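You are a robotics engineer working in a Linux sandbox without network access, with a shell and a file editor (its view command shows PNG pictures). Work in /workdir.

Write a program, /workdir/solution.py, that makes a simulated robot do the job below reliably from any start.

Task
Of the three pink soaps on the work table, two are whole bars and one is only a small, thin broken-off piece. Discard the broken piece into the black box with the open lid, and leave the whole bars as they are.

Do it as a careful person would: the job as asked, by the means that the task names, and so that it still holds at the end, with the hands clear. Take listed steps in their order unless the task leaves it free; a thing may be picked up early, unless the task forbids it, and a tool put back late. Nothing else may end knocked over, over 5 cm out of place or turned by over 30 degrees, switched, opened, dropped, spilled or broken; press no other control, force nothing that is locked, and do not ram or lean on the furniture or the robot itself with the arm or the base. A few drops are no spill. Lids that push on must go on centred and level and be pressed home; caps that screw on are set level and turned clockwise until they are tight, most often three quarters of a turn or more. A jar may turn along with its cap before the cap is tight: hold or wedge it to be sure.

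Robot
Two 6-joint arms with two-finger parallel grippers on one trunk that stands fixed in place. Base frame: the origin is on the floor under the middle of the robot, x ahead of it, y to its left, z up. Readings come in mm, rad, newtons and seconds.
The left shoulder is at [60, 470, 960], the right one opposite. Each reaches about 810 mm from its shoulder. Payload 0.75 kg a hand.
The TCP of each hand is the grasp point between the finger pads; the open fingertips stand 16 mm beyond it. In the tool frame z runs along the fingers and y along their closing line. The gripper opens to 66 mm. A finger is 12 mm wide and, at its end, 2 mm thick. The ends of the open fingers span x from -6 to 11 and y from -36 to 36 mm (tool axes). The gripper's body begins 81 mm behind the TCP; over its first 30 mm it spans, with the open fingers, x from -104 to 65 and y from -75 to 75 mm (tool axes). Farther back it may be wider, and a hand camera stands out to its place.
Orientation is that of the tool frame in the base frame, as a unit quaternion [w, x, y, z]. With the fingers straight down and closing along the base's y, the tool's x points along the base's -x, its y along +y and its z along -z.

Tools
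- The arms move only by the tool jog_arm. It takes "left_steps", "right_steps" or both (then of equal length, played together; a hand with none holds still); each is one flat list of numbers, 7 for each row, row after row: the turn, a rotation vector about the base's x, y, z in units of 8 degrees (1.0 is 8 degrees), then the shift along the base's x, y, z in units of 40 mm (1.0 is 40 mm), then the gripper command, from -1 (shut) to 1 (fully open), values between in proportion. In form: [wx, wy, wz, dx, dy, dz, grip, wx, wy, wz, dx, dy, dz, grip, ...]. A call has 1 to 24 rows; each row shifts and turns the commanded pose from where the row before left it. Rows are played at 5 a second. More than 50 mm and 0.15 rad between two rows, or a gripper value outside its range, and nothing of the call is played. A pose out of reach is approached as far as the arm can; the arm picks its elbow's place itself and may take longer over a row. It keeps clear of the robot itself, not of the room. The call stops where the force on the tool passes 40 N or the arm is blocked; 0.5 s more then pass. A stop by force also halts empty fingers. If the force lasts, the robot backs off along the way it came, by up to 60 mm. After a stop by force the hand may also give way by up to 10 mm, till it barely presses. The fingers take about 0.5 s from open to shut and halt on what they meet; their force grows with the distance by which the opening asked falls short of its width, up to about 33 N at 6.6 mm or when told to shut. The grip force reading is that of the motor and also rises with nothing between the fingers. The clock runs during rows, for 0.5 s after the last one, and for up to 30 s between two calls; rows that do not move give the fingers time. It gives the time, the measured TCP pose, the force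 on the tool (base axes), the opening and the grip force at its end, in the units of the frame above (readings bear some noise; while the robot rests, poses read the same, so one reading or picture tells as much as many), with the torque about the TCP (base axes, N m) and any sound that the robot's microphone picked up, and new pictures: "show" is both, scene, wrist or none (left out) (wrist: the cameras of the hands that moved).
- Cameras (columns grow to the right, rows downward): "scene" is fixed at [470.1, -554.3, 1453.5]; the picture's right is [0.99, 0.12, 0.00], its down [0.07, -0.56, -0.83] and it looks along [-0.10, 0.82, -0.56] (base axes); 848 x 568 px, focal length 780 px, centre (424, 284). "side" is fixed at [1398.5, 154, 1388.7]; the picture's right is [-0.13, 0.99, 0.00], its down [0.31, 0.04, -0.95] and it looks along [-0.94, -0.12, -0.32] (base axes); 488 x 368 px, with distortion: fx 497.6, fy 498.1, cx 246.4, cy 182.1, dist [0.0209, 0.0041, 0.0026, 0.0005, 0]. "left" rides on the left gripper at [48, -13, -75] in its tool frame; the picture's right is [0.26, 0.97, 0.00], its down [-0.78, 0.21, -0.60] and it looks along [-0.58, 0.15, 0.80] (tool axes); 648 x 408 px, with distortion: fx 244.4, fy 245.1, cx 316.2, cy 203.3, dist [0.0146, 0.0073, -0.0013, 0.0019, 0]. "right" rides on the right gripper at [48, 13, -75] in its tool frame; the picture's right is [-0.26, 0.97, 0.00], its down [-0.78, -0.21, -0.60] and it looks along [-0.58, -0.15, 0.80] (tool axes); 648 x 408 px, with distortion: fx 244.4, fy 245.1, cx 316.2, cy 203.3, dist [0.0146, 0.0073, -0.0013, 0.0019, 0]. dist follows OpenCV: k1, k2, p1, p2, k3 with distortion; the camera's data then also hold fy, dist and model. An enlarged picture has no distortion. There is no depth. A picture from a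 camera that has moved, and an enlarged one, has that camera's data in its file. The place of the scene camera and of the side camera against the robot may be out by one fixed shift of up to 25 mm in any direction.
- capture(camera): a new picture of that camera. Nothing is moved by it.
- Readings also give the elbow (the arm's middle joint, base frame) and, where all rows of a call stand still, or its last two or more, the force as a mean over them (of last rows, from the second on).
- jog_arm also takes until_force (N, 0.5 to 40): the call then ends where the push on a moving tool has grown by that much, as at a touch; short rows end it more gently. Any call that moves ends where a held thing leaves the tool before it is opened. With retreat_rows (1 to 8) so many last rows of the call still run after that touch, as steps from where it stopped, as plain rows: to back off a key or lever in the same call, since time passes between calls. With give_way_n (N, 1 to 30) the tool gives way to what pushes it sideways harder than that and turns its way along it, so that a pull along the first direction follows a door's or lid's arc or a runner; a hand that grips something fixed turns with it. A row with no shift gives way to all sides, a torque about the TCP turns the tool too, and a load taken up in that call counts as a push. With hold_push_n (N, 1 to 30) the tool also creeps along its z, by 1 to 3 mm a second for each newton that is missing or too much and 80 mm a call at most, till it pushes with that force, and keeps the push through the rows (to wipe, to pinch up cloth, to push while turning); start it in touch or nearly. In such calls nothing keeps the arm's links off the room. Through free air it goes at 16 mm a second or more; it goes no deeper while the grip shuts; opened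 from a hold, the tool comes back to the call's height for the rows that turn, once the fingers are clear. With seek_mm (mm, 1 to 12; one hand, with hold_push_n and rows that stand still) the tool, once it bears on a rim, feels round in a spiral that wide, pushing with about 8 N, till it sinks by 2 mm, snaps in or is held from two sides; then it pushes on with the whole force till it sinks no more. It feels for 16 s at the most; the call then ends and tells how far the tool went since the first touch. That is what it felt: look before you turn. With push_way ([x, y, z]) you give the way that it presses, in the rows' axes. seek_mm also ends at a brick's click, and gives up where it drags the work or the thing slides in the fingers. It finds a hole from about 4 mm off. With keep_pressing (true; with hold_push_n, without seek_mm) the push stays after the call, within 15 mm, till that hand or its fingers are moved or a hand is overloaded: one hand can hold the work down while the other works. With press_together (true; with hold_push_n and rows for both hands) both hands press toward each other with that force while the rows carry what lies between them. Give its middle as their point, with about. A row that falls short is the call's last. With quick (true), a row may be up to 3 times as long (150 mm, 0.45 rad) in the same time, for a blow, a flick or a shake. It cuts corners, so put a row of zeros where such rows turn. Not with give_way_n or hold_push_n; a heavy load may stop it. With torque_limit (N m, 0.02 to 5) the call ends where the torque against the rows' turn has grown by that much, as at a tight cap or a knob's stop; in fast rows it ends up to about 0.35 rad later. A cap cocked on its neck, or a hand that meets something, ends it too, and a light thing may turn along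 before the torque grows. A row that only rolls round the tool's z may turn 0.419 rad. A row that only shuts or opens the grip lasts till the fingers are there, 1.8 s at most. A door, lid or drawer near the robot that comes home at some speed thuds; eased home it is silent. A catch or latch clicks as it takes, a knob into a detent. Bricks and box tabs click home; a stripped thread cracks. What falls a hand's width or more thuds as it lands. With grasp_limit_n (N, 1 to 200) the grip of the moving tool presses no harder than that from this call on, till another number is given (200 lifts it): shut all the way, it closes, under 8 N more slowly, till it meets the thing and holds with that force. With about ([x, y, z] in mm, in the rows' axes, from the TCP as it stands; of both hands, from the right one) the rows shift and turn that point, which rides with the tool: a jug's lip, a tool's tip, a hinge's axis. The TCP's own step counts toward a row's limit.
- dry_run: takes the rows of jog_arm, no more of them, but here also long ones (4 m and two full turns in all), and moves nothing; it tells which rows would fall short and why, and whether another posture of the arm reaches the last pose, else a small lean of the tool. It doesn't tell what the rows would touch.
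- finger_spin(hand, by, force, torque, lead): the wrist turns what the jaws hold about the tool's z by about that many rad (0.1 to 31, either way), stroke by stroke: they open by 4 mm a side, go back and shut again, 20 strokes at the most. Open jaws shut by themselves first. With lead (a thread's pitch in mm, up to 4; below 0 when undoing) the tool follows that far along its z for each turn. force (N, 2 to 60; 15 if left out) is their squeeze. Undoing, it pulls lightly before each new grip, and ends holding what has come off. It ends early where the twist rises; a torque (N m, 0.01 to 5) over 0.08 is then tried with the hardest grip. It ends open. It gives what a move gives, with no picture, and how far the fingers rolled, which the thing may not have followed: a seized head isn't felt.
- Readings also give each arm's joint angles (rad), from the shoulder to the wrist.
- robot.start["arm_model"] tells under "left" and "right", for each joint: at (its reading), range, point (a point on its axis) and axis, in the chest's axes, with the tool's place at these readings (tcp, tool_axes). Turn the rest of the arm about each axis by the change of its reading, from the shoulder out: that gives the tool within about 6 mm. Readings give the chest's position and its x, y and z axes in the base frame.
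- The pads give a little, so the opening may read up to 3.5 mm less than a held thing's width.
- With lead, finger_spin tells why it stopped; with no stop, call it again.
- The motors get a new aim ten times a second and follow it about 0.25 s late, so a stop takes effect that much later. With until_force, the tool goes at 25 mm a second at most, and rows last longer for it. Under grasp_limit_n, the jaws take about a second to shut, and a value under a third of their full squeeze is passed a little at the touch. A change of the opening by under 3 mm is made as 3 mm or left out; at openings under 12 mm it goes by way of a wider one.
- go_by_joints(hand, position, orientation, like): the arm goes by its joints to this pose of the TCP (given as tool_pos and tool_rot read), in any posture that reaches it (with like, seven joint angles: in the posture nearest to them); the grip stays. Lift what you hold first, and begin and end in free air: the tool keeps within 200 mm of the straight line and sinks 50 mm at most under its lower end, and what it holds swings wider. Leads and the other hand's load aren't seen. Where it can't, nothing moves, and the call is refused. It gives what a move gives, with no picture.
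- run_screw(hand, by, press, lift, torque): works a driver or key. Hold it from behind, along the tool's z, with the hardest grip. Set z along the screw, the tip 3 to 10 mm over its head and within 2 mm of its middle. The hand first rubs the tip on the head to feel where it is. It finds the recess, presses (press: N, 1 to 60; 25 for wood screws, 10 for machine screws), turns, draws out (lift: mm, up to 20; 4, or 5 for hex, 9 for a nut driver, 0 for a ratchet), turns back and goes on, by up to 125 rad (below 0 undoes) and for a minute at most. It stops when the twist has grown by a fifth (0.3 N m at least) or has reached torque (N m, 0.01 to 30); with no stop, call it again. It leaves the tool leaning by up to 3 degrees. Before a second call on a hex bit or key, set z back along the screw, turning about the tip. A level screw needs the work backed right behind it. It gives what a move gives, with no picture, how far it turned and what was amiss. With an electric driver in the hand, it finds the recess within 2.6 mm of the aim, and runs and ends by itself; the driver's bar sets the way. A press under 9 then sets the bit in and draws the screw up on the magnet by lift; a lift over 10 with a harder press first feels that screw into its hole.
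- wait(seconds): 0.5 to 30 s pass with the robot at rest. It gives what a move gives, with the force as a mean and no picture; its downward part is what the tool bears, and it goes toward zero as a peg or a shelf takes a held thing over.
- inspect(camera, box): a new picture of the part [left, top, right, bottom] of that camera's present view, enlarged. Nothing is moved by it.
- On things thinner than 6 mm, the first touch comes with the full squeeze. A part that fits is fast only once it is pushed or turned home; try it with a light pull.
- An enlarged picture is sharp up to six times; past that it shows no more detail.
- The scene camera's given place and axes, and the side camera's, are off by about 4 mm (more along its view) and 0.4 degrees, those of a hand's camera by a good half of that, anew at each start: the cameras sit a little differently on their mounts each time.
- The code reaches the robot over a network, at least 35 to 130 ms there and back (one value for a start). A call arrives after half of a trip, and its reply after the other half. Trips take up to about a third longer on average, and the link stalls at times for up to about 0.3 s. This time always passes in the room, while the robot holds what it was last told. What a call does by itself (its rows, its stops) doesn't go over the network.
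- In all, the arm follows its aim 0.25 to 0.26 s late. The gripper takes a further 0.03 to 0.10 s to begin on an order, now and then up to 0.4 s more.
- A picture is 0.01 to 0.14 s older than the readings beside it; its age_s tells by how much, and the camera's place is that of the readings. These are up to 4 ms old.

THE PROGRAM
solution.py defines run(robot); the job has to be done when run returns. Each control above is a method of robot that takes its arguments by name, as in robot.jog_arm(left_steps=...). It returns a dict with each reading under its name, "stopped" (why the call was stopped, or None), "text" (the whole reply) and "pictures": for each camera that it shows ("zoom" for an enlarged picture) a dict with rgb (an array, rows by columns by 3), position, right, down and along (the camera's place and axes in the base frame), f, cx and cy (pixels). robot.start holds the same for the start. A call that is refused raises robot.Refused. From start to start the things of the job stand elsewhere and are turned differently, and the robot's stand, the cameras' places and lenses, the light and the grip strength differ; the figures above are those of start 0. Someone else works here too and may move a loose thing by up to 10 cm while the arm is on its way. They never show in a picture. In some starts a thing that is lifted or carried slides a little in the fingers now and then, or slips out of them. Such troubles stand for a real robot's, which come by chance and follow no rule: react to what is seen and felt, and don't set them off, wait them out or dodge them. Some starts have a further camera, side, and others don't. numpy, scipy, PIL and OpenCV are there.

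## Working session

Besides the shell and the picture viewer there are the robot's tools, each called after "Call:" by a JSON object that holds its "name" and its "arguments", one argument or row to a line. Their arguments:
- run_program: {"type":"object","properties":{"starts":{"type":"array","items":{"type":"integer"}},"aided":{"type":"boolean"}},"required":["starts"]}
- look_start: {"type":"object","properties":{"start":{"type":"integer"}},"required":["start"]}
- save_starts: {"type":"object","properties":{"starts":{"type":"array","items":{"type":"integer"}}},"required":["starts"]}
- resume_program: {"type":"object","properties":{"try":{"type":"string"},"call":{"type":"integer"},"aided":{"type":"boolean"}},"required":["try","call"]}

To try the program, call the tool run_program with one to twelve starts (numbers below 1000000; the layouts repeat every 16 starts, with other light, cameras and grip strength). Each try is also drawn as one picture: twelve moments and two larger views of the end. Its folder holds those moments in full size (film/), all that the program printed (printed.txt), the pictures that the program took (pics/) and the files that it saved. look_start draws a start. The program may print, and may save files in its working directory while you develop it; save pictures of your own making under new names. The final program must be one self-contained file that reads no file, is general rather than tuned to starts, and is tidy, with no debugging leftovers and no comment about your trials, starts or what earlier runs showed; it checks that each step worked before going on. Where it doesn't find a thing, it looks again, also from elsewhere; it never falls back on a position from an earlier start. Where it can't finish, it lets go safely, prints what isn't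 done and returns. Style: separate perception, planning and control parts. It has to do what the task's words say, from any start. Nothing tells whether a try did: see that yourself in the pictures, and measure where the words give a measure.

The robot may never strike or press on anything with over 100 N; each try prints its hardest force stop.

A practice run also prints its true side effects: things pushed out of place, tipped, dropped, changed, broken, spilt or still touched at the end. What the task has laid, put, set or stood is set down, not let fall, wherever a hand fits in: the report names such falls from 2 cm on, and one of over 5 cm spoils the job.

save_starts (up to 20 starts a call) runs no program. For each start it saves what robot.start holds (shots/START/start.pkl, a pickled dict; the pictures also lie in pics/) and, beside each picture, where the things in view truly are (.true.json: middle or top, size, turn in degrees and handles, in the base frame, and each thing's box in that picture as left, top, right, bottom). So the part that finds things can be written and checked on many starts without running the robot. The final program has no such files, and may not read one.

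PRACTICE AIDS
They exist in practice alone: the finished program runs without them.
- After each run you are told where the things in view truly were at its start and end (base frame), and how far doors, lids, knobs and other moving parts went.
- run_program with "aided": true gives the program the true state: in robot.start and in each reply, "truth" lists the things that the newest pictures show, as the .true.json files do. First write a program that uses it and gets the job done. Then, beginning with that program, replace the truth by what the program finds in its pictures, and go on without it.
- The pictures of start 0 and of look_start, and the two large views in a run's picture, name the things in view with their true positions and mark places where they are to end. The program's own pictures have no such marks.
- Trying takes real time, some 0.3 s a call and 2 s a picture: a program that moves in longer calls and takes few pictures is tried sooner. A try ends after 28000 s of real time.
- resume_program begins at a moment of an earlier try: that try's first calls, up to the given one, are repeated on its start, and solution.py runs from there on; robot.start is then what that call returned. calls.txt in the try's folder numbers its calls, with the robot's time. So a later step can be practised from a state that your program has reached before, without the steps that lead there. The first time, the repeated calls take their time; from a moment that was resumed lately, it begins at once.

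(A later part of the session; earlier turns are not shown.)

```bash
cd /workdir && cat src/b_perc.py
```

```text
# ======================================================================================
# Perception
# ======================================================================================

SEARCH_X, SEARCH_Y = (290, 830), (-400, 480)
SHAPES = {"bar 1": BAR, "bar 2": BAR, "box": BOX, "piece": PIECE, "machine": MACHINE}
FAINTLY = 0.1            # the sight from which a picture shows a thing at all
CLEARLY = 0.3            # and from which it shows it clearly
LONGEST_MOVE = 130.0     # how far a thing can have been moved between two looks


@dataclass(eq=False)
class Thing:
    shape: Shape
    p: np.ndarray
    yaw: float
    witnesses: frozenset = frozenset()      # the cameras that have shown it clearly at this place

    @property
    def confirmed(self):
        return len(self.witnesses) >= 2

    @property
    def pose(self):
        c, s = np.cos(self.yaw), np.sin(self.yaw)
        return Pose(self.p, np.array([[c, -s, 0], [s, c, 0], [0, 0, 1]]))

    @property
    def core(self):
        return self.p + self.pose.R @ self.shape.core

    def blocks(self):
        return [block.placed(self.pose) for block in self.shape.blocks]

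    def near(self, other, distance, angle=np.inf):
        turned = abs((self.yaw - other.yaw + np.pi) % (2 * np.pi) - np.pi)
        return np.linalg.norm(self.p - other.p) < distance and turned < angle

    def stands_in(self, other):
        """Whether its middle is too near to another thing for both to be there."""
        solids = [BOX_BODY.placed(other.pose)] if other.shape is BOX else other.blocks()
        return min(block.distance(self.p + 7 * UP) for block in solids) < (5 if self.shape is PIECE else 20)


@dataclass(frozen=True)
class Offset:
    """How far a camera or a hand truly is from its reading: a shift, and a turn about its origin."""
    shift: np.ndarray
    rotvec: np.ndarray

    def true_pose(self, read):
        return Pose(read.p + self.shift, turn(self.rotvec) @ read.R)

    def read_pose(self, true):
        return Pose(true.p - self.shift, turn(-self.rotvec) @ true.R)

    def plus(self, change):
        return Offset(self.shift + change[:3], self.rotvec + change[3:])


NO_OFFSET = Offset(np.zeros(3), np.zeros(3))


def colour_maps(rgb):
    """How much each pixel looks like the wooden top, soap, black plastic or the green machine (0 to 1).

    Colours are taken against the table's wood, which cancels the camera's cast and brightness.
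    Soap is bright where it is pale and deep pink where it is shaded; the floor tiles are neither.
    The machine is its green enamel, with the dark base board and the highlights next to that.
    The edge maps are not saturated, so that an edge lies where they fall fastest.
    """
    image = cv2.GaussianBlur(rgb.astype(np.float32), (0, 0), 0.7) + 2
    red, blue = np.log(image[..., 0] / image[..., 1]), np.log(image[..., 2] / image[..., 1])
    level = image.max(axis=2)
    wooden = (blue < -0.14) & (blue > -0.6) & (red > 0.04) & (red < 0.33) & (level > 105)
    wood_red, wood_blue, wood_level = ([np.median(c[wooden]) for c in (red, blue, level)]
                                       if wooden.sum() > 500 else (0.17, -0.3, 185.0))
    level = level / wood_level
    magenta = (red + blue - wood_red - wood_blue) / -wood_blue
    green = ramp(red, -0.02, -0.1) * ramp(level, 0.1, 0.17) * ramp(level, 0.9, 0.75)
    red, blue = red / wood_red, blue / wood_blue
    wood = ramp(magenta, 0.7, 0.4) * ramp(blue, 0.2, 0.45) * ramp(red, 0.15, 0.4) * ramp(level, 0.4, 0.6)
    pink = ramp(magenta, 0.3, 0.7) * ramp(red, 0.3, 0.65)
    near_green = cv2.dilate(cv2.blur(green, (7, 7)), np.ones((51, 51), np.uint8))
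    machine = np.maximum(green, near_green * np.maximum(ramp(level, 0.6, 0.35), 0.55 * (1 - wood)))
    return {"wood": wood,
            "pink": pink * ramp(level, 0.35, 0.55) * ramp(magenta + level, 1.4, 1.7),
            "pink edge": np.clip(magenta, -0.5, 1.6) * ramp(level, 0.2, 0.35),
            "held": pink * ramp(level, 0.12, 0.25),
            "held edge": np.clip(magenta, -0.5, 1.2) * ramp(level, 0.1, 0.25),
            "dark": ramp(level, 0.55, 0.25),
            "dark edge": 1.8 * (1 - np.minimum(level, 1.15)),
            "glare": ramp(image[..., 1], 228, 245),
            "machine": machine,
            "machine edge": machine}


def inside_polygon(corners, pixels):
    """Which pixels lie in a convex polygon, given in the order of cv2.convexHull."""
    steps = np.roll(corners, -1, axis=0) - corners
    relative = pixels[:, None] - corners
    return (steps[:, 0] * relative[..., 1] - steps[:, 1] * relative[..., 0] > 0).all(axis=1)


def unblocked(eyes, points, things):
    """For each eye, which points none of these things stands in front of."""
    rays = points - eyes[:, None]
    free = np.ones(rays.shape[:2], bool)
    for thing in things:
        for block in thing.blocks():
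            enter, leave = block.crossing(eyes[:, None], rays)[:2]
            free &= (enter > leave) | (enter > 1) | (leave < 0)
    return free


class View:
    """One picture, free of distortion, with the place of its camera and the parts that the robot hides."""

    def __init__(self, camera, picture, reading):
        self.camera = camera
        self.focal = np.array([picture["f"], picture.get("fy", picture["f"])])
        self.middle = np.array([picture["cx"], picture["cy"]])
        self.read = Pose(np.array(picture["position"], float), Rotation.from_matrix(
            np.array([picture["right"], picture["down"], picture["along"]]).T).as_matrix())
        self.mount = tool_pose(reading, camera) if camera in HANDS else self.read
        self.place(NO_OFFSET)
        self.rgb = np.ascontiguousarray(picture["rgb"])
        covered = np.ones(self.rgb.shape[:2], np.float32)
        if picture.get("dist") is not None:
            K = np.array([[self.focal[0], 0, self.middle[0]], [0, self.focal[1], self.middle[1]], [0, 0, 1]])
            self.rgb, covered = (cv2.undistort(a, K, np.array(picture["dist"], float)) for a in (self.rgb, covered))
        self.maps = colour_maps(self.rgb)
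        self.open = cv2.erode((covered > 0.99).astype(np.uint8), np.ones((5, 5), np.uint8), borderValue=0)

    def hide(self, points):
        """Leave out the part of the picture that a convex body covers."""
        pixels, depth = self.project(points)
        if (depth > 4).sum() >= 3:
            hull = cv2.convexHull(np.clip(pixels[depth > 4], -8000, 8000).astype(np.int32))
            cv2.fillConvexPoly(self.open, hull, 0)
            cv2.polylines(self.open, [hull], True, 0, 14)

    def place(self, offset):
        """Put the camera where this offset of its mount takes it."""
        self.offset, R = offset, turn(offset.rotvec)
        self.frame = Pose(self.mount.p + offset.shift + R @ (self.read.p - self.mount.p), R @ self.read.R)

    def project(self, points, frames=None):
        """Pixels and depths of points, in this picture or if the camera stood at each of these frames."""
        seen = self.frame.local(points) if frames is None else (points - frames.p[:, None]) @ frames.R
        depth = np.maximum(seen[..., 2], 1.0)
        return seen[..., :2] / depth[..., None] * self.focal + self.middle, depth

    def pixels_for(self, width, point):
        return max(1.5, width * self.focal[0] / self.project(point)[1])

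    @staticmethod
    def at(image, pixels):
        """The image's values at the nearest pixels, 0 beyond its border."""
        col, row = np.moveaxis(np.rint(np.clip(pixels, -1, 9999)).astype(int), -1, 0)
        inside = (col >= 0) & (row >= 0) & (col < image.shape[1]) & (row < image.shape[0])
        return image[row * inside, col * inside] * inside

    def shows(self, points, frames=None):
        """Which points lie in the part of the picture that the robot leaves free."""
        pixels, depth = self.project(points, frames)
        return (self.at(self.open, pixels) > 0) & (depth > 10)

    def hulls(self, thing):
        """For each convex part of a thing: the points that make its outline, and their pixels."""
        found = []
        for vertices in thing.shape.hulls:
            points = thing.pose.apply(vertices)
            pixels, depth = self.project(points)
            if depth.min() > 10:
                order = cv2.convexHull(pixels.astype(np.float32), returnPoints=False)[:, 0]
                found.append((points[order], pixels[order]))
        return found

    def outline(self, thing, count, others=()):
        """Points spread along a thing's outline, their outward normals, and which no other thing hides."""
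        hulls = self.hulls(thing)
        result = [np.zeros((0, 5))]
        for index, (points, pixels) in enumerate(hulls):
            steps = np.roll(pixels, -1, axis=0) - pixels
            ends = np.r_[0, np.cumsum(np.linalg.norm(steps, axis=1))]
            along = (np.arange(count) + 0.5) / count * ends[-1]
            edge = np.searchsorted(ends, along) - 1
            share = ((along - ends[edge]) / np.diff(ends)[edge])[:, None]
            samples = points[edge] * (1 - share) + np.roll(points, -1, axis=0)[edge] * share
            normals = unit(steps[edge])[:, ::-1] * (1, -1)
            outer = np.ones(count, bool)
            for _, cover in hulls[:index] + hulls[index + 1:]:
                outer &= ~inside_polygon(cover, self.project(samples)[0] + 2 * normals)
            result.append(np.c_[samples, normals][outer])
        result = np.vstack(result)
        points, normals = result[:, :3], result[:, 3:]
        pixels, margin = self.project(points)[0], max(3, self.pixels_for(3, thing.core))
        alike = [other for other in others if other.shape.colour == thing.shape.colour]
        clear = unblocked(self.frame.p[None], points, [other for other in others if other not in alike])[0]
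        for other in alike:
            for _, cover in self.hulls(other) if other is not thing else ():
                clear &= ~inside_polygon(cover, pixels + 2 * normals)
                clear &= ~inside_polygon(cover, pixels - margin * normals)
        return points, normals, clear

    def mirroring(self, thing, points, normals):
        """Which outline points bound a face of the glossy box that is seen so flat that it mirrors the table."""
        flat = np.zeros(len(points), bool)
        if thing.shape is BOX:
            pixels = self.project(points)[0] - 1.5 * normals
            rays = unit(np.c_[(pixels - self.middle) / self.focal, np.ones(len(pixels))]) @ self.frame.R.T
            for part in (BOX_BODY, BOX_LID):
                near, far, face, slant = part.placed(thing.pose).crossing(self.frame.p, rays)
                mouth = (face == 2) & (part is BOX_BODY)
                flat |= (near < far) & ~mouth & (slant < 0.35)
        return flat

    def evidence(self, thing, points, normals, gap, pixels):
        """For outline points if they lay at these pixels: up to 1 for an edge, 0 if hidden, -1 for bare table."""
        colour, inner, outer = thing.shape.colour, pixels - gap * normals, pixels + gap * normals
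        inside, outside = self.at(self.maps[colour], inner), self.at(self.maps[colour], outer)
        if colour == "pink":
            outside = np.maximum(outside, 0.6 * (1 - self.at(self.maps["wood"], outer)))
            against = np.maximum(1 - inside - self.at(self.maps["dark"], inner) - self.at(self.maps["glare"], inner), 0)
        else:
            against = self.at(self.maps["wood"], inner) * ~self.mirroring(thing, points, normals)
        return (inside * (1 - outside) - against) * self.at(self.open, inner) * self.at(self.open, outer)

    def judge(self, thing, others=()):
        """The shares of a thing's outline that speak for and against its being there."""
        points, normals, clear = self.outline(thing, 48, others)
        if not len(points):
            return 0.0, 0.0
        gap = max(2.0, self.pixels_for(2.5, thing.core))
        evidence = clear * self.evidence(thing, points, normals, gap, self.project(points)[0])
        return float(np.maximum(evidence, 0).mean()), float(np.maximum(-evidence, 0).mean())

    def sight(self, thing, others=()):
        """How clearly the picture shows a thing at its place, from -1 to 1."""
        support, against = self.judge(thing, others)
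        return support - against

    def contradicts(self, thing, others=()):
        return self.judge(thing, others)[1] > 0.17


def witnesses(views, thing, others):
    return frozenset(view.camera for view in views if view.sight(thing, others) > CLEARLY)


def find_edges(view, thing, others, reach):
    """Where the picture shows edges within reach (mm) of a thing's outline: points, normals, pixels."""
    points, normals, clear = view.outline(thing, 64, others)
    points, normals = points[clear], normals[clear]
    if not len(points):
        return points, normals, normals
    colour, pixels = thing.shape.colour, view.project(points)[0]
    reach = int(np.ceil(np.clip(view.pixels_for(reach, thing.core), 2.5, 40)))
    steps = np.arange(-reach - 2, reach + 2.1, 0.5)
    lines = pixels[:, None] + steps[:, None] * normals[:, None]
    profile = cv2.remap(view.maps[colour + " edge"].astype(np.float32),
                        np.clip(lines, -9, 9999).astype(np.float32), None, cv2.INTER_LINEAR)
    visible = view.at(view.open, lines) > 0
    before, after = profile[:, :-8], profile[:, 8:]
    drop = (before - after) * (visible[:, :-8] & visible[:, 8:]) * ramp(before, 0.45, 0.9)
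    best = np.argmax(drop * (1 - 0.3 * (steps[4:-4] / reach) ** 2), axis=1)
    rows, window = np.arange(len(best)), best[:, None] + np.arange(8)
    fall = np.maximum(-np.diff(profile, axis=1)[rows[:, None], window], 0) ** 2 + 1e-12
    edges = pixels + (((steps[window] + 0.25) * fall).sum(axis=1) / fall.sum(axis=1))[:, None] * normals
    good = (drop[rows, best] > 0.35) & (view.at(view.open, edges + 4 * normals) > 0)
    good &= (view.at(view.open, pixels) > 0) & ~view.mirroring(thing, points, normals)
    if colour == "pink":
        good &= view.at(view.maps["dark"], edges + 3 * normals) < 0.7
    return points[good], normals[good], edges[good]


def fit_outlines(views, things, prior, others, reaches=(6, 4, 4, 3, 2, 2), moved=None):
    """Shift the cameras and the things until the outlines lie on the edges in the pictures.

    The unknowns are six per view (shift, turn) and four per thing (shift, yaw); prior is their
    covariance, and moved is how far they already are from its mean.  Returns both anew.
    """
    information = np.linalg.inv(prior)
    moved = np.zeros(len(prior)) if moved is None else moved
    first_thing = 6 * len(views)
    for reach in reaches:
        normal, rhs = information.copy(), -information @ moved
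        for (i, view), (j, thing) in itertools.product(enumerate(views), enumerate(things)):
            points, normals, edges = find_edges(view, thing, others, reach)
            if len(points) < 8:
                continue
            pixels, depth = view.project(points)
< truncated lines 295-310 >
... np.linalg.inv(normal), moved


def fit_thing(views, thing, others=(), spread=(15, 15, 0.5, 0.4)):
    """Fit one thing with the cameras held still."""
    fit_outlines(views, [thing], np.diag(np.r_[np.full(6 * len(views), 1e-5), spread] ** 2), others,
                 (8, 6, 6, 4, 4, 3, 2))
    return thing


def align(view, things, prior):
    """Find the camera's offset, drawn from its prior, that brings the known things onto the picture."""
    outlines = [(thing, *view.outline(thing, 24, things)) for thing in things]
    start, best = view.offset, np.zeros(6)
    root = np.linalg.cholesky(prior)
    for scale, width in ((1.2, 6.0), (0.4, 4.0), (0.15, 3.0)):
        draws = best + np.r_[np.zeros((1, 6)), scale * RNG.standard_normal((1500, 6))]
        changes = draws @ root.T
        R = turn(start.rotvec + changes[:, 3:])
        places = view.mount.p + start.shift + changes[:, :3] + R @ (view.read.p - view.mount.p)
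        scores = -0.01 * (draws ** 2).sum(axis=1)
        for thing, points, normals, clear in outlines:
            if clear.any():
                pixels = view.project(points[clear], Pose(places, R @ view.read.R))[0]
                gap = view.pixels_for(width, thing.core)
                evidence = view.evidence(thing, points[clear], normals[clear], gap, pixels)
                scores += np.maximum(evidence, 0.3 * evidence).sum(axis=1) / len(points)
        best = draws[np.argmax(scores)]
    view.place(start.plus(root @ best))
    fit_outlines([view], things, block_diag(prior, 1e-8 * np.eye(4 * len(things))), things,
                 (10, 8, 6, 4, 3), np.r_[root @ best, np.zeros(4 * len(things))])


def search(view, shape, count=3):
    """The places and turns on the table at which a shape fits this picture best."""
    step = 5 if shape.colour == "pink" else 8
    grid = table_top(step)
    pixels = view.project(grid + shape.core)[0]
    grid = grid[view.at(view.maps[shape.colour], pixels) * view.at(view.open, pixels) > 0.5]
    around = np.linspace(0, 2 * np.pi, 16, endpoint=False)
    ring = (60 if shape is PIECE else 90) * np.c_[np.cos(around), np.sin(around), 0 * around]
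    grid = grid[view.at(view.maps["wood"], view.project((grid + shape.core * (1, 1, 0))[:, None] + ring)[0])
                .mean(axis=1) > 0.1]
    cells = np.unique(grid[:, :2] // 60, axis=0, return_inverse=True)[1].ravel()
    found = []
    for cell in np.unique(cells):
        places = grid[cells == cell]
        for yaw in shape.yaws:
            model = Thing(shape, places.mean(axis=0), yaw)
            points, normals, _ = view.outline(model, 24)
            if len(points):
                pixels = view.project(points + (places - model.p)[:, None])[0]
                scores = view.evidence(model, points, normals, view.pixels_for(0.7 * step, model.core), pixels).mean(1)
                found.append((scores.max(), Thing(shape, places[scores.argmax()], yaw)))
    best = []
    for score, thing in sorted(found, key=lambda pair: -pair[0]):
        known = any(thing.near(other, 25, 0.6 if shape is BOX else np.inf) for other in best)
        if score > 0.1 and len(best) < count and not known:
            best.append(thing)
    return best


def fit_load(view, load):
    """The piece's pose between the fingers: a new one if the hand camera shows that it has moved."""
    view, tool, piece = copy(view), load.inverse(), Thing(HELD_PIECE, np.zeros(3), 0.0)
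    view.mount, view.read = tool, tool.then(view.mount.relative(view.read))
    view.place(NO_OFFSET)
    before, axes = view.sight(piece), block_diag(tool.R, tool.R)
    align(view, [piece], axes @ np.diag([5.0, 1.0, 2.0, 0.03, 0.1, 0.04]) ** 2 @ axes.T)
    return view.offset.true_pose(tool).inverse() if view.sight(piece) > max(before + 0.03, 0.2) else load


def box_floor(box, step):
    """Points over the floor of the box, at the height of a piece that lies on it."""
    x, y = (np.arange(-half + 4, half - 3, step) for half in BOX_MOUTH)
    return box.pose.apply(np.array(np.meshgrid(x, y, 14.0)).reshape(3, -1).T)


def table_top(step):
    return np.array(np.meshgrid(np.arange(*SEARCH_X, step), np.arange(*SEARCH_Y, step), TABLE_Z)).reshape(3, -1).T


class World:
    """Where the things stand and how far each camera and hand is from its reading, as one Kalman filter.

    A hand's error is made of errors in its six joints plus a free shift and turn.
    """

    def __init__(self, start):
        self.arms = {hand: Kinematics(start, hand) for hand in HANDS}
        self.things = {}
        self.views = {}
        self._machine_seen = 0.15      # it never moves, so only a better sight of it than the best so far counts
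        self._first = {hand: self.arms[hand].jacobian(tool_pose(start, hand))[:3] for hand in HANDS}
        self._last = {hand: tool_pose(start, hand) for hand in HANDS}
        fixed = [14.0] * 3 + [0.006] * 3
        hand = [8.0] * 3 + [0.015] * 3 + list(np.radians([1.5, 1.2, 1.5, 4.0, 2.5, 2.5]))
        spreads = {"scene": fixed, "side": fixed, "left": hand, "right": hand,
                   **{name: [1.0] * 4 for name in SHAPES}}
        ends = np.cumsum([len(spread) for spread in spreads.values()])
        self._slots = {name: np.arange(end - len(spread), end) for (name, spread), end in zip(spreads.items(), ends)}
        self._afresh = {camera: 1.5 * np.array(spread[:6]) for camera, spread in spreads.items()}
        self._state = np.zeros(ends[-1])
        self._covariance = np.diag(np.concatenate(list(spreads.values())) ** 2)

    def _mapping(self, name, read=None):
        """The matrix that gives a camera's offset, or a thing's place, from the filter's state."""
        part = np.eye(len(self._slots[name]))
        if name in HANDS:
            J = self.arms[name].jacobian(read)
            part = np.c_[np.eye(6), np.r_[J[:3] - self._first[name], J[3:]]]
        rows = np.zeros((len(part), len(self._state)))
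        rows[:, self._slots[name]] = part
        return rows

    def offset(self, camera, read):
        return NO_OFFSET.plus(self._mapping(camera, read) @ self._state)

    def true_pose(self, hand, read):
        return self.offset(hand, read).true_pose(read)

    def read_pose(self, hand, true):
        """What the hand reads when it truly is at this pose."""
        read = self.offset(hand, true).read_pose(true)
        return self.offset(hand, read).read_pose(true)

    def joint_errors(self, hand):
        """A hand's error as a shift of the whole arm and an angle for each joint."""
        state = self._state[self._slots[hand]]
        return state[:3] - self._first[hand] @ state[6:], state[6:]

    def view(self, camera, picture, reading):
        """A picture as a view, placed where its camera is expected, less what the arms hide."""
        view = View(camera, picture, reading)
        view.place(self.offset(camera, view.mount))
        for hand, arm in self.arms.items():
            tool = self.true_pose(hand, tool_pose(reading, hand))
            for side in (-1, 1):
                view.hide(tool.apply(finger_points(reading[hand + "_gripper_width"], side)))
            if hand != camera:
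                for block in HAND_BLOCKS + (HAND_CAMERA[hand],):
                    view.hide(tool.apply(block.corners()))
                joints = (arm.shoulder, np.array(reading[hand + "_elbow"]), arm.wrist(tool))
                for ends in (joints[:2], joints[1:]):
                    view.hide(np.vstack([end + LINK_RADIUS * np.r_[np.eye(3), -np.eye(3)] for end in ends]))
        return view

    def _loosen(self, name, spread):
        slots = self._slots[name][:len(spread)]
        self._covariance[slots, slots] += np.square(spread)

    def _enter(self, name, thing):
        """Put a thing at a new place.  It stays the same thing, for the plans, if that is all but the old one."""
        current = self.things.get(name)
        if current and current.near(thing, 15, 0.3):
            current.p, current.yaw = thing.p, thing.yaw
        else:
            self.things[name] = thing
        self._covariance[self._slots[name]] = self._covariance[:, self._slots[name]] = 0
        self._loosen(name, [40, 40, 2.0 if name == "piece" else 0.5, 0.5])

    def _register(self, view):
        """Place a view's camera by the known things: afresh, if several of them then fit much better."""
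        marks = [replace(thing) for thing in self.things.values() if thing.shape is not MACHINE]
        if not marks:
            return
        align(view, marks, self._against(self._mapping(view.camera, view.mount)))
        if any(view.contradicts(mark, marks) for mark in marks):
            fresh = copy(view)
            align(fresh, marks, np.diag(self._afresh[view.camera] ** 2))
            gains = np.array([fresh.sight(mark, marks) - view.sight(mark, marks) for mark in marks])
            if (gains > 0.3).sum() >= 2 and gains.min() > -0.3:
                view.place(fresh.offset)
                self._loosen(view.camera, self._afresh[view.camera])

    def _revise(self, name, views, thorough):
        """Look for a thing that is unknown or not where it was.

        What several cameras have shown is given up on the word of one only for a place near by.
        """
        current, shape = self.things.get(name), SHAPES[name]
        others = [thing for key, thing in self.things.items() if key != name]
        solids = [other for other in others if other.shape in (BAR, BOX)]
        missing = not current or (shape is not MACHINE and any(view.contradicts(current, others) for view in views))
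        if not (missing or thorough):
            return

        def possible(thing):
            if shape is MACHINE:
                return not any(other.confirmed and other.stands_in(thing) for other in solids)
            return not any(thing.stands_in(other) for other in solids)

        def credible(thing):
            if shape is MACHINE or len(witnesses(views, thing, others)) >= 2:
                return True
            if "machine" in self.things and thing.stands_in(self.things["machine"]):
                return False
            return not (current and current.confirmed) or (missing and thing.near(current, LONGEST_MOVE))

        def support(thing):
            return sum(view.sight(thing, others) for view in views) if possible(thing) else -1.0

        rivals = [fit_thing(views, rival, others) for view in views for rival in search(view, shape) if possible(rival)]
        best = max(filter(credible, rivals), key=support, default=None)
        standing = support(current) if current else 0.0
        needed = max(self._machine_seen, standing) if shape is MACHINE else max(CLEARLY, standing + 0.15)
        if best and support(best) > needed:
            self._enter(name, best)
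            if shape is MACHINE:
                self._machine_seen = support(best)
        elif standing < -0.25:
            del self.things[name]

    def observe(self, views, names=tuple(SHAPES), thorough=False):
        """Take in pictures of one moment.  names: the things that stand on the table."""
        self.things = {name: thing for name, thing in self.things.items() if name in names}
        for name, thing in self.things.items():
            self._loosen(name, [1.5, 1.5, 0.2, 0.03] if name == "piece" else [0.5, 0.5, 0.05, 0.005])
        for view in views:
            self.views[view.camera] = view
            if view.camera in HANDS:
                last, self._last[view.camera] = self._last[view.camera], view.mount
                way = np.linalg.norm(view.mount.p - last.p) + 150 * np.linalg.norm(rotvec_of(view.mount.R @ last.R.T))
                self._loosen(view.camera, np.repeat([1.0, 0.003], 3) * np.sqrt(0.1 + way / 60))
        mappings = [self._mapping(view.camera, view.mount) for view in views]
        expected = [NO_OFFSET.plus(rows @ self._state) for rows in mappings]
        for view, offset in zip(views, expected):
            view.place(offset)
            self._register(view)
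        for name in names:
            self._revise(name, views, thorough)
        marks = [name for name in self.things if name != "machine"]
        rows = np.vstack(mappings + [self._mapping(name) for name in marks])
        prior = rows @ self._covariance @ rows.T
        moved = np.concatenate([np.r_[view.offset.shift - offset.shift, view.offset.rotvec - offset.rotvec]
                                for view, offset in zip(views, expected)] + [np.zeros(4 * len(marks))])
        posterior, moved = fit_outlines(views, [self.things[name] for name in marks], prior,
                                        list(self.things.values()), moved=moved)
        gain = np.linalg.solve(prior, rows @ self._covariance).T
        change = gain @ moved
        self._state += change
        self._covariance -= gain @ (prior - posterior) @ gain.T
        self._covariance = (self._covariance + self._covariance.T) / 2
        for thing in self.things.values():
            thing.witnesses |= witnesses(views, thing, self.things.values())
        if "machine" in self.things and marks:
            shift = np.mean([change[self._slots[name][:2]] for name in marks], axis=0)
            self.things["machine"].p = self.things["machine"].p + np.r_[shift, 0]

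    def _against(self, rows):
        """The covariance of a camera's offset against the things as a whole."""
        marks = [self._mapping(name)[:3] for name in self.things if name != "machine"]
        rows = rows - np.r_[np.mean(marks, axis=0), np.zeros((3, len(self._state)))]
        return rows @ self._covariance @ rows.T + np.diag(np.repeat([0.5, 0.001], 3) ** 2)

    def visible(self, camera, points, frames=None):
        """Which points a camera has in free sight: in its newest picture, or from each of these frames."""
        view = self.views[camera]
        frames = view.frame[None] if frames is None else frames
        tall = [thing for name, thing in self.things.items() if name != "piece"]
        return view.shows(points, frames) & unblocked(frames.p, points, tall)

    def pink_in_box(self, camera):
        """The area of the box's floor, in square mm, on which the newest picture shows soap.

        It is nearly dark in there, so the soap tells by its hue alone.
        """
        view, points = self.views[camera], box_floor(self.things["box"], 2.0)
        points = points[self.visible(camera, points)[0]]
        if not len(points):
            return 0.0
        image = cv2.GaussianBlur(view.rgb.astype(np.float32), (0, 0), view.pixels_for(2.0, points[0]))
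        red, green, blue = (view.at(channel, view.project(points)[0]) for channel in cv2.split(image))
        return 4.0 * np.count_nonzero((red > 1.3 * green + 1.5) & (red + blue > 2.2 * green + 1.0))

    def sight(self, camera, name):
        """How clearly that camera's newest picture shows a thing where it is taken to be (up to 1)."""
        if name not in self.things:
            return 0.0
        return self.views[camera].sight(self.things[name], list(self.things.values()))
```

```bash
cd /workdir && cat src/d_ctrl.py; cat dev/offline.py; cat dev/off3.py; ls dev; cat dev/build.sh; ls runs/019_start327453; cat runs/019_start327453/printed.txt
```

```text
# ======================================================================================
# Control
# ======================================================================================

ROW_UNITS = np.array([40.0] * 3 + [np.radians(8)] * 3)
FAST, CARRY, SLOW = 0.9, 0.7, 0.25      # the longest row, in the units of a row
LIFT_LEAD = 22.0                        # by how much the aim has to lead a rising hand, against friction


class Setback(Exception):
    """A step did not work.  The first argument names the kind of trouble."""


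class Change(Setback):
    """A step did not work because a thing has moved."""


class Arms:
    """Moves the arms, and keeps the newest readings and what each hand was last told."""

    def __init__(self, robot, world):
        self.robot, self.world, self.reading = robot, world, robot.start
        self.aim = {hand: self.read(hand) for hand in HANDS}
        self.grip = {hand: 2 * min(self.opening(hand) / FULL_OPENING, 1.0) - 1 for hand in HANDS}

    def read(self, hand):
        return tool_pose(self.reading, hand)

    def pose(self, hand):
        return self.world.true_pose(hand, self.read(hand))

    def opening(self, hand):
        return self.reading[hand + "_gripper_width"]

    def _jog(self, steps, show="none"):
        """Play rows of shifts and turns, given for each hand that takes part."""
        rows = {hand + "_steps": np.c_[np.roll(step / ROW_UNITS, 3, axis=1), np.full(len(step), self.grip[hand])]
                .ravel().tolist() for hand, step in steps.items()}
        try:
            self.reading = self.robot.jog_arm(show=show, **rows)
        except self.robot.Refused as refusal:
            raise Setback("a move was refused", str(refusal)) from refusal
        for hand, step in steps.items():
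            for row in step:
                self.aim[hand] = self.aim[hand].stepped(row)
            if self.reading["stopped"] or np.linalg.norm(self.aim[hand].p - self.read(hand).p) > 60:
                self.aim[hand] = self.read(hand)
        if self.reading["stopped"]:
            raise Setback("the arm was stopped", str(self.reading["stopped"]))

    def _lead(self, hand, path, pace):
        """Lead the hand's aim along a dense path that begins at it, starting and ending gently."""
        steps = path[:-1].step_to(path[1:]) / ROW_UNITS
        lengths = np.maximum(np.linalg.norm(steps[:, :3], axis=1), np.linalg.norm(steps[:, 3:], axis=1))
        done = np.r_[0, np.cumsum(lengths + 1e-9)]
        rows = max(2, np.ceil(1.3 * done[-1] / pace))
        calls = int(np.ceil(rows / 23))
        speeds = np.minimum(np.sin(np.linspace(0, np.pi, int(np.ceil(rows / calls)) + 2)[1:-1]), 0.6)
        for call in range(calls):
            marks = (call + np.r_[0, np.cumsum(speeds)] / speeds.sum()) / calls * done[-1]
            stops = path[np.abs(done - marks[:, None]).argmin(axis=1)]
            self._jog({hand: np.vstack([stops[:-1].step_to(stops[1:]), np.zeros(6)])})

    def follow(self, hand, path, pace):
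        """Move along a dense path of poses as they are read, which begins where the hand is."""
        lag = self.read(hand).step_to(self.aim[hand])
        leads = [np.clip(lag[2], 0, LIFT_LEAD)]
        for rise in np.diff(path.p[:, 2]):
            leads.append(np.clip(leads[-1] + 3 * rise, 0, LIFT_LEAD))
        lag[2] -= leads[0]
        self._lead(hand, path.stepped(np.linspace(1, 0, len(leads))[:, None] * lag).shifted(np.outer(leads, UP)), pace)

    def downward_lead(self, hand):
        return self.read(hand).p[2] - self.aim[hand].p[2]

    def settle(self, hand, goal, tolerance, lead):
        """Bring the hand straight to a true pose, making up for friction.  Returns whether it had to move.

        lead: how far under the goal its aim may go.
        """
        goal = self.world.read_pose(hand, goal)
        for attempt in range(7):
            miss = self.read(hand).step_to(goal)
            miss[2] = max(miss[2], goal.p[2] - lead - self.aim[hand].p[2])
            if np.linalg.norm(miss[:3]) < tolerance and np.linalg.norm(miss[3:]) < 0.015 * tolerance:
                return attempt > 0
            self._lead(hand, self.aim[hand].line_to(self.aim[hand].stepped(miss)), SLOW)
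        return True

    def set_opening(self, hand, opening):
        self.grip[hand] = float(np.clip(2 * opening / FULL_OPENING - 1, -1, 1))
        self._jog({hand: np.zeros((3, 6))})

    def pictures(self, cameras):
        """New pictures of these cameras, of which one at least is a hand's, with the robot at rest."""
        hands = [camera for camera in cameras if camera in HANDS]
        self._jog({hand: np.zeros((1, 6)) for hand in hands}, "wrist")
        return {camera: (self.reading if camera in hands else self.robot.capture(camera=camera))["pictures"][camera]
                for camera in cameras}
# replay an unaided try from its saved pictures; the start dict comes from a logged run of the same start
exec(open('/workdir/dev/runlib.py').read())
import os,re
def pic(d,n,c):
    p=json.load(open('%s/pics/%03d_%s.json'%(d,n,c))); p['rgb']=cv2.imread('%s/pics/%03d_%s.png'%(d,n,c))[:,:,::-1].copy(); return p
def campose(p): return Pose(np.array(p['position'],float),Rotation.from_matrix(np.array([p['right'],p['down'],p['along']]).T).as_matrix())
def looks(d,st,widths):
    mount={h:tool_pose(st,h).relative(campose(st['pictures'][h])) for h in HANDS}
    K={h:Kinematics(st,h) for h in HANDS}
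    items=sorted((int(m[1]),m[2]) for m in (re.match(r'(\d+)_(\w+)\.png',f) for f in os.listdir(d+'/pics')) if m and int(m[1]))
    groups=[]
    for n,c in items:
        if c in HANDS and (not groups or groups[-1][0]!=n): groups.append((n,{}))
        groups[-1][1][c]=pic(d,n,c)
    r={k:v for k,v in st.items() if k!='pictures'}
    for n,g in groups:
        r=dict(r)
        for h in HANDS:
            if h in g:
                T=campose(g[h]).then(mount[h].inverse()); x,y,z,w=Rotation.from_matrix(T.R).as_quat()
                r[h+'_tool_pos']=T.p; r[h+'_tool_rot']=[w,x,y,z]; r[h+'_elbow']=K[h].elbow(K[h].joints(T))
                r[h+'_gripper_width']=widths(n,h)
        yield n,g,r
if __name__=='__main__':
    d='/workdir/runs/016_start67284'; st,_=loadrun('017_start67284'); w=World(st)
    for c in ('scene','side','left','right'): w.observe([w.view(c,st['pictures'][c],st)])
    ims=[]
    for n,g,r in looks(d,st,lambda n,h: 51 if h=='left' and (10<=n<=13 or 56<=n<=65) else 66):
        if n>65: break
        vs=[w.view(c,g[c],r) for c in ('scene','side','left','right') if c in g]
        w.observe(vs,thorough=len(vs)>2)
        if 'piece' not in w.things: print(n,'no piece'); continue
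        T=w.true_pose('left',tool_pose(r,'left')); P=w.things['piece']; v=w.views['left']
        print(n,'piece',P.p,'yaw %.0f'%np.degrees(P.yaw),'in tool',T.local(P.core),'tool',T.p,'tilt %.0f'%np.degrees(np.arccos(-T.R[2,2])),'off',v.offset.shift,np.degrees(v.offset.rotvec),'sight',[round(w.sight(x.camera,'piece'),2) for x in vs],'mach',w.things['machine'].p, 'bar',[w.things[b].p for b in('bar 1','bar 2')])
        if n in(27,34,41,56,62,65):
            im=overlay(v,list(w.things.values()),2)
            for s in(-1,1):
                for q in v.project(T.apply(finger_points(r['left_gripper_width'],s,FINGER_SECTIONS[:1])))[0]: cv2.circle(im,tuple(np.round(2*q).astype(int)),2,(0,255,0),-1)
            ims.append(im[80:480,340:1000])
    sheet(ims,3)
src=open('/workdir/dev/offline.py').read().split("if __name__")[0]; exec(src)
d='/workdir/runs/019_start327453'; st,T0=load(327453)
ims=[]
for n,g,r in looks(d,st,lambda n,h: 30):
    if 58<=n<=90:
        T=tool_pose(r,'left'); K=Kinematics(st,'left')
        print(n,T.p,'z',T.R[:,2].round(2).tolist(),'x',T.R[:,0].round(2).tolist(),'q',np.degrees(K.joints(T)),'stretch %.3f'%K.stretch(T))
        a=cv2.resize((255*(g['left']['rgb'][:,:,::-1]/255.)**0.7).astype(np.uint8),(540,340),interpolation=cv2.INTER_AREA)
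        b=cv2.resize((255*(g['scene']['rgb'][150:500,360:710,::-1]/255.)**0.7).astype(np.uint8),(340,340),interpolation=cv2.INTER_AREA)
        cv2.putText(a,str(n),(4,18),0,0.6,(0,0,255),2); ims.append(np.hstack([a,b]))
sheet(ims[1:9],2)
acc.py
build.sh
cal.pkl
cal.py
cal2.py
col.py
common.py
drop.py
e1.py
e2.py
ed.py
explib.py
fin.py
g1.py
g2.py
g3.py
hook.py
inbox.py
inbox2.py
inbox_015.png
inbox_016.png
inbox_018.png
inbox_zoom.png
k1.py
lay.py
lib.py
m_left_0.png
m_left_1.png
m_left_2.png
m_left_3.png
m_right_0.png
m_right_1.png
m_right_2.png
m_right_3.png
m_scene_0.png
m_scene_1.png
m_scene_2.png
m_scene_3.png
m_side_0.png
m_side_1.png
m_side_2.png
m_side_3.png
maps.py
mv.py
o1.txt
o2.txt
off2.py
off3.py
offline.py
p1.py
p2.py
q1.py
q2.py
q3.py
q4.py
q5.py
q6.py
q7.py
q8.py
replay.py
runlib.py
rv.py
s1.py
s1.txt
s2.py
s3.py
s67284.png
s96743.png
shape.py
show.py
sl.py
solution_final_candidate_1.py
solution_final_candidate_2.py
src_008
src_010
src_012
src_016
t1.py
t2.py
t3.py
t4.py
t5.py
t6.py
track.py
v.png
v1.png
v11.png
v8.png
#!/bin/sh
cd /workdir && cat src/*.py > solution.py && [ "$1" = dev ] && cat dev/hook.py >> solution.py
python -m py_compile /workdir/solution.py && wc -l /workdir/solution.py
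calls.txt
film
film.png
pics
printed.txt
solution.py
Setback: the arm was stopped: stopped in row 6 (left hand): the held thing left the tool; the commanded pose is now the measured one.
Setback: the piece is nowhere to be seen.
Setback: the piece is nowhere to be seen.
Setback: the piece is nowhere to be seen.
Setback: the piece is nowhere to be seen.
Not done: the broken piece was not seen in the box.
```

```bash
cd /workdir && cut -c1-170 runs/019_start327453/calls.txt | sed -n 1,110p; cat dev/runlib.py; cat dev/common.py; cat dev/hook.py; ls shots/327453 shots/327453/pics 2>/dev/null; cat shots/327453/pics/000_scene.true.json
```

```text
1 3.9 s jog_arm
2 6.7 s jog_arm
3 7.5 s jog_arm
4 7.5 s capture
5 7.6 s capture
6 22.0 s jog_arm
7 25.6 s jog_arm
8 26.3 s jog_arm
9 26.4 s capture
10 27.9 s jog_arm
11 28.7 s jog_arm
12 28.7 s capture
13 30.8 s jog_arm
14 31.6 s jog_arm
15 31.6 s capture
16 33.3 s jog_arm
17 34.1 s jog_arm
18 34.2 s capture
19 35.7 s jog_arm
20 36.4 s jog_arm
21 36.5 s capture
22 38.2 s jog_arm
23 40.4 s jog_arm
24 42.0 s jog_arm
25 42.8 s jog_arm
26 42.8 s capture
27 49.0 s jog_arm
28 49.8 s jog_arm
29 49.8 s capture
30 49.9 s capture
31 64.0 s jog_arm
32 67.6 s jog_arm
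33 68.3 s jog_arm
34 68.4 s capture
35 69.9 s jog_arm
36 70.7 s jog_arm
37 70.7 s capture
38 72.8 s jog_arm
39 73.6 s jog_arm
40 73.7 s capture
41 75.3 s jog_arm
42 76.1 s jog_arm
43 76.2 s capture
44 77.7 s jog_arm
45 78.4 s jog_arm
46 78.5 s capture
47 80.0 s jog_arm
48 81.1 s jog_arm
49 81.9 s jog_arm
50 82.0 s capture
51 83.7 s jog_arm
52 86.0 s jog_arm
53 86.7 s jog_arm
54 86.8 s capture
55 92.0 s jog_arm
56 96.4 s jog_arm
57 97.2 s jog_arm
58 97.2 s capture
59 99.1 s jog_arm
60 99.8 s jog_arm
61 99.9 s capture
62 101.9 s jog_arm
63 103.1 s jog_arm
64 103.9 s jog_arm
65 104.0 s capture
66 105.6 s jog_arm
67 106.8 s jog_arm
68 107.5 s jog_arm
69 107.6 s capture
70 109.0 s jog_arm
71 109.8 s jog_arm
72 109.9 s capture
73 112.4 s jog_arm
74 113.6 s jog_arm
75 114.3 s jog_arm
76 114.4 s capture
77 116.0 s jog_arm
78 118.2 s jog_arm
79 119.6 s jog_arm
80 120.4 s jog_arm
81 120.4 s capture
82 124.8 s jog_arm
83 125.6 s jog_arm
84 125.7 s capture
85 131.1 s jog_arm
86 134.9 s jog_arm
87 135.7 s jog_arm
88 135.8 s capture
89 135.8 s capture
90 144.2 s jog_arm
91 145.0 s jog_arm
92 145.1 s capture
93 149.4 s jog_arm
94 150.8 s jog_arm
95 151.6 s jog_arm
96 151.6 s capture
97 155.9 s jog_arm
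98 156.7 s jog_arm
99 156.8 s capture
100 160.8 s jog_arm
101 161.5 s jog_arm
102 161.6 s capture
103 165.1 s jog_arm
104 165.8 s jog_arm
105 165.9 s capture
106 172.3 s jog_arm
107 175.9 s jog_arm
108 176.6 s jog_arm
109 176.7 s capture
110 182.3 s jog_arm
exec(open('/workdir/dev/lib.py').read())
def loadrun(name):
    d=sorted(glob.glob('/workdir/runs/*%s'%name))[-1]
    st,L=pickle.load(open(d+'/log.pkl','rb'))
    for e in L:
        if e[0]=='pics':
            for p in e[1].values(): p['rgb']=cv2.imdecode(p['rgb'],-1)
    return st,L
def truth(r):
    t=r.get('truth') or []
    return t.get('things',[]) if isinstance(t,dict) else t
import pickle, json, numpy as np, cv2
from scipy.spatial.transform import Rotation as Rot
def load(s):
    d=pickle.load(open(f'/workdir/shots/{s}/start.pkl','rb'))
    T=[];seen=set()
    for c in d['pictures']:
        for t in json.load(open(f'/workdir/shots/{s}/pics/000_{c}.true.json'))['things']:
            k=(t['name'],tuple(t['centre']))
            if k in seen: continue
            seen.add(k);T.append(t)
    return d,T
def proj(p,X):
    R=np.array([p['right'],p['down'],p['along']])
    c=(np.atleast_2d(X)-p['position'])@R.T
    x=c[:,0]/c[:,2];y=c[:,1]/c[:,2]
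    if 'dist' in p:
        k1,k2,p1,p2,k3=p['dist'];r2=x*x+y*y;g=1+k1*r2+k2*r2*r2+k3*r2**3
        x,y=x*g+2*p1*x*y+p2*(r2+2*x*x),y*g+p1*(r2+2*y*y)+2*p2*x*y
    return np.c_[p['f']*x+p['cx'],p.get('fy',p['f'])*y+p['cy']]
def corners(t):
    s=np.array(t['size'])/2
    P=np.array([[a,b,c] for a in(-1,1) for b in(-1,1) for c in(-1,1)])*s
    return P@Rot.from_euler('z',t['yaw'],degrees=True).as_matrix().T+t['centre']
E=[(i,j) for i in range(8) for j in range(i) if bin(i^j).count('1')==1]
def drawbox(im,p,C,col=(0,255,0),k=1,off=(0,0)):
    u=(proj(p,C)-off+0.5)*k-0.5
    for i,j in E: cv2.line(im,tuple(np.round(u[i]*16).astype(int)),tuple(np.round(u[j]*16).astype(int)),col,1,cv2.LINE_AA,4)

# ---- development logging ----
import pickle as _pickle, time as _time, traceback as _tb
_LOG = []
_NOTES = []
_S = {}
np.set_printoptions(precision=1, suppress=True, linewidth=200)
def _note(*a):
    _NOTES.append("%6.1f " % _S.get("t", 0) + " ".join(("%.2f" % x) if isinstance(x, float) else str(x) for x in a))
_jog0, _obs0, _run0 = Arms._jog, World.observe, run
def _jog(self, steps, show="none"):
    try:
        _jog0(self, steps, show)
    finally:
        _S["t"] = self.reading["time_s"]; _S["arms"] = self
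        _LOG.append(("jog", {h: s.copy() for h, s in steps.items()}, {h: (a.p, a.R) for h, a in self.aim.items()},
                     {k: v for k, v in self.reading.items() if k != "pictures"},
                     {h: (self.pose(h).p, self.pose(h).R) for h in HANDS}))
Arms._jog = _jog
_pic0 = Arms.pictures
def _pictures(self, cameras):
    out = _pic0(self, cameras)
    _S["k"] = _S.get("k", 0) + 1
    _LOG.append(("pics", {c: {**p, "rgb": cv2.imencode(".png", np.ascontiguousarray(p["rgb"]))[1]} for c, p in out.items()},
                 {k: v for k, v in self.reading.items() if k != "pictures"}))
    return out
Arms.pictures = _pictures
def _doubt(self, hand, read, name):
    rows = self._mapping(hand, read)[:3] - self._mapping(name)[:3]
    return float(np.sqrt(np.linalg.eigvalsh(rows @ self._covariance @ rows.T)[-1]))
_loo0 = World._loosen
def _loosen(self, name, spread):
    if name in ("scene", "side") or (name in HANDS and spread[0] > 10): _note("AFRESH", name)
    _loo0(self, name, spread)
World._loosen = _loosen
def _observe(self, views, names=tuple(SHAPES), thorough=False):
    t0 = _time.process_time(); before = dict(self.things)
    _obs0(self, views, names, thorough)
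    job = _S["job"]
    _LOG.append(("obs", [(v.camera, v.frame.p, v.frame.R, v.offset.shift, v.offset.rotvec, np.packbits(v.open)) for v in views],
                 {n: (t.p.copy(), t.yaw) for n, t in self.things.items()}, list(names), thorough, _time.process_time() - t0,
                 job.held and (job.held.hand, job.held.load.p, job.held.load.R), {h: (job.arms.pose(h).p, job.arms.pose(h).R) for h in HANDS}))
    h = [v for v in views if v.camera in HANDS]
    _note("look", _S.get("k", 0), "".join(v.camera[0] for v in views), "T" if thorough else "-", "%.1fs" % (_time.process_time() - t0),
          "new", [n for n, t in self.things.items() if before.get(n) is not t], "gone", [n for n in before if n not in self.things],
          " ".join("%s:%s" % (n[0] + n[-1], "/".join("%.2f" % self.sight(v.camera, n) for v in views)) for n in ("piece", "box", "machine") if n in self.things),
          "wit", "".join(sorted(c[:2] for c in self.things["box"].witnesses)) if "box" in self.things else "", "doubt", " ".join("%.1f" % _doubt(self, v.camera, v.mount, n) for v in h for n in ("piece", "box") if n in self.things))
World.observe = _observe
def _wrap(cls, name, show):
    f = getattr(cls, name)
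    def g(*a, **k):
        t0 = _time.process_time(); out = f(*a, **k)
        _note(name, "%.1fs" % (_time.process_time() - t0), *show(a, out)); return out
    setattr(cls, name, g)
def _plan(a, p):
    P = p.pose(); h = p.gripper.hand
    return (h, "cost", p.cost, "open %.0f tilt %.0f" % (p.gripper.opening, np.degrees(np.arccos(-P.R[2, 2]))), "cam", "up" if P.R[2, 0] > 0 else "down", "rel", p.tool.p,
            "str", float(a[0].world.arms[h].stretch(P)), "clr", float(a[0].clearance(p.gripper, P[None], True)[0]))
for _n in ("grasp", "release", "set_down"): _wrap(Planner, _n, _plan)
_wrap(Planner, "choose", lambda a, o: (o[0].gripper.hand, o[0].cost, "direct" if o[1] else "RELAY"))
_wrap(Planner, "viewpoint", lambda a, o: (a[1].hand, len(a[2]), o[0], o[1].p))
_wrap(Planner, "route", lambda a, o: (a[1].hand, o[1], "len %.0f" % np.linalg.norm(np.diff(o[0].p, axis=0), axis=1).sum(), "clr", float(a[0].clearance(a[1], Pose(np.array([a[0].world.true_pose(a[1].hand, o[0][i]).p for i in range(0, 200, 8)]), np.array([a[0].world.true_pose(a[1].hand, o[0][i]).R for i in range(0, 200, 8)]))).min())))
_wrap(World, "pink_in_box", lambda a, o: (a[1], o, "of", 4 * int(a[0].visible(a[1], box_floor(a[0].things["box"], 2.0)).sum())))
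_wrap(Arms, "settle", lambda a, o: (o, "miss", a[0].pose(a[1]).step_to(a[2]) * [1, 1, 1, 57, 57, 57], "F", np.array(a[0].reading[a[1] + "_force"])))
_wrap(Arms, "set_opening", lambda a, o: (a[1], float(a[2]), float(a[0].opening(a[1]))))
_fl0 = fit_load
def fit_load(view, load):
    out = _fl0(view, load)
    if out is not load: _note("load", load.p + load.R @ PIECE.core, "->", out.p + out.R @ PIECE.core, "turned", np.degrees(load.step_to(out)[3:]))
    return out
_init0 = Job.__init__
def _init(self, robot):
    _init0(self, robot); _S["job"] = self
Job.__init__ = _init
_print0 = print
def print(*a):
    _note("PRINT", *a); _print0("[%.0f s]" % _S.get("t", 0), *a)
def run(robot):
    try:
        _run0(robot)
    except Exception:
        print(_tb.format_exc()[-900:])
    finally:
        _pickle.dump((robot.start, _LOG), open("log.pkl", "wb"))
        open("notes.txt", "w").write("\n".join(_NOTES) + "\n")
shots/327453:
pics
start.pkl

shots/327453/pics:
000_left.json
000_left.png
000_left.true.json
000_right.json
000_right.png
000_right.true.json
000_scene.json
000_scene.png
000_scene.true.json
000_side.json
000_side.png
000_side.true.json
{"time_s": 0.0, "things": [{"name": "soap end", "centre": [424.0, 28.0, 847.0], "size": [31.0, 46.0, 14.0], "yaw": -154.0, "tilt": 0, "foot_top_z": [840.0, 854.0], "box": [435, 385, 465, 428]}, {"name": "cotton pad box", "centre": [525.0, 34.0, 891.0], "size": [88.0, 70.0, 102.0], "yaw": 112.0, "tilt": 0, "foot_top_z": [840.0, 942.0], "box": [503, 357, 590, 490]}, {"name": "cotton pad box lid", "centre": [504.0, 25.0, 984.0], "handles": [[509.0, 28.0, 1018.0]], "moves": "turns", "axis": [0.38, -0.93, 0.0], "pivot": [494.0, 22.0, 951.0], "now": 80.0, "shut_open": [0.0, 80.0], "box": [515, 313, 549, 437]}, {"name": "soap bar", "centre":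 [400.0, -70.0, 858.0], "size": [76.0, 54.0, 36.0], "yaw": 160.0, "tilt": 0, "foot_top_z": [840.0, 876.0], "box": [339, 422, 427, 517]}, {"name": "soap bar", "centre": [400.0, 180.0, 858.0], "size": [76.0, 54.0, 36.0], "yaw": 90.0, "tilt": 0, "foot_top_z": [840.0, 876.0], "box": [457, 252, 526, 328]}, {"name": "sewing machine stitch length dial", "centre": [570.0, 285.0, 950.0], "handles": [[565.0, 285.0, 950.0]], "moves": "turns", "axis": [1.0, 0.0, 0.0], "pivot": [580.0, 285.0, 950.0], "now": 0.0, "shut_open": [0.0, 120.0]}, {"name": "sewing machine crank", "centre": [630.0, 217.0, 1040.0], "handles": [[675.0, 174.0, 1040.0]], "moves": "turns", "axis": [0.0, -1.0, 0.0], "pivot": [620.0, 230.0, 1040.0], "now": -0.0, "shut_open": [0.0, 360.0], "box": [670, 172, 820, 322]}]}
```

```bash
cd /workdir && python dev/inbox2.py dev/inbox_019.png 312012:599:0 356671:548:-83 417733:562:-22 455007:549:-84 604418:571:100 888884:605:-91
```

```text
(no output)
```

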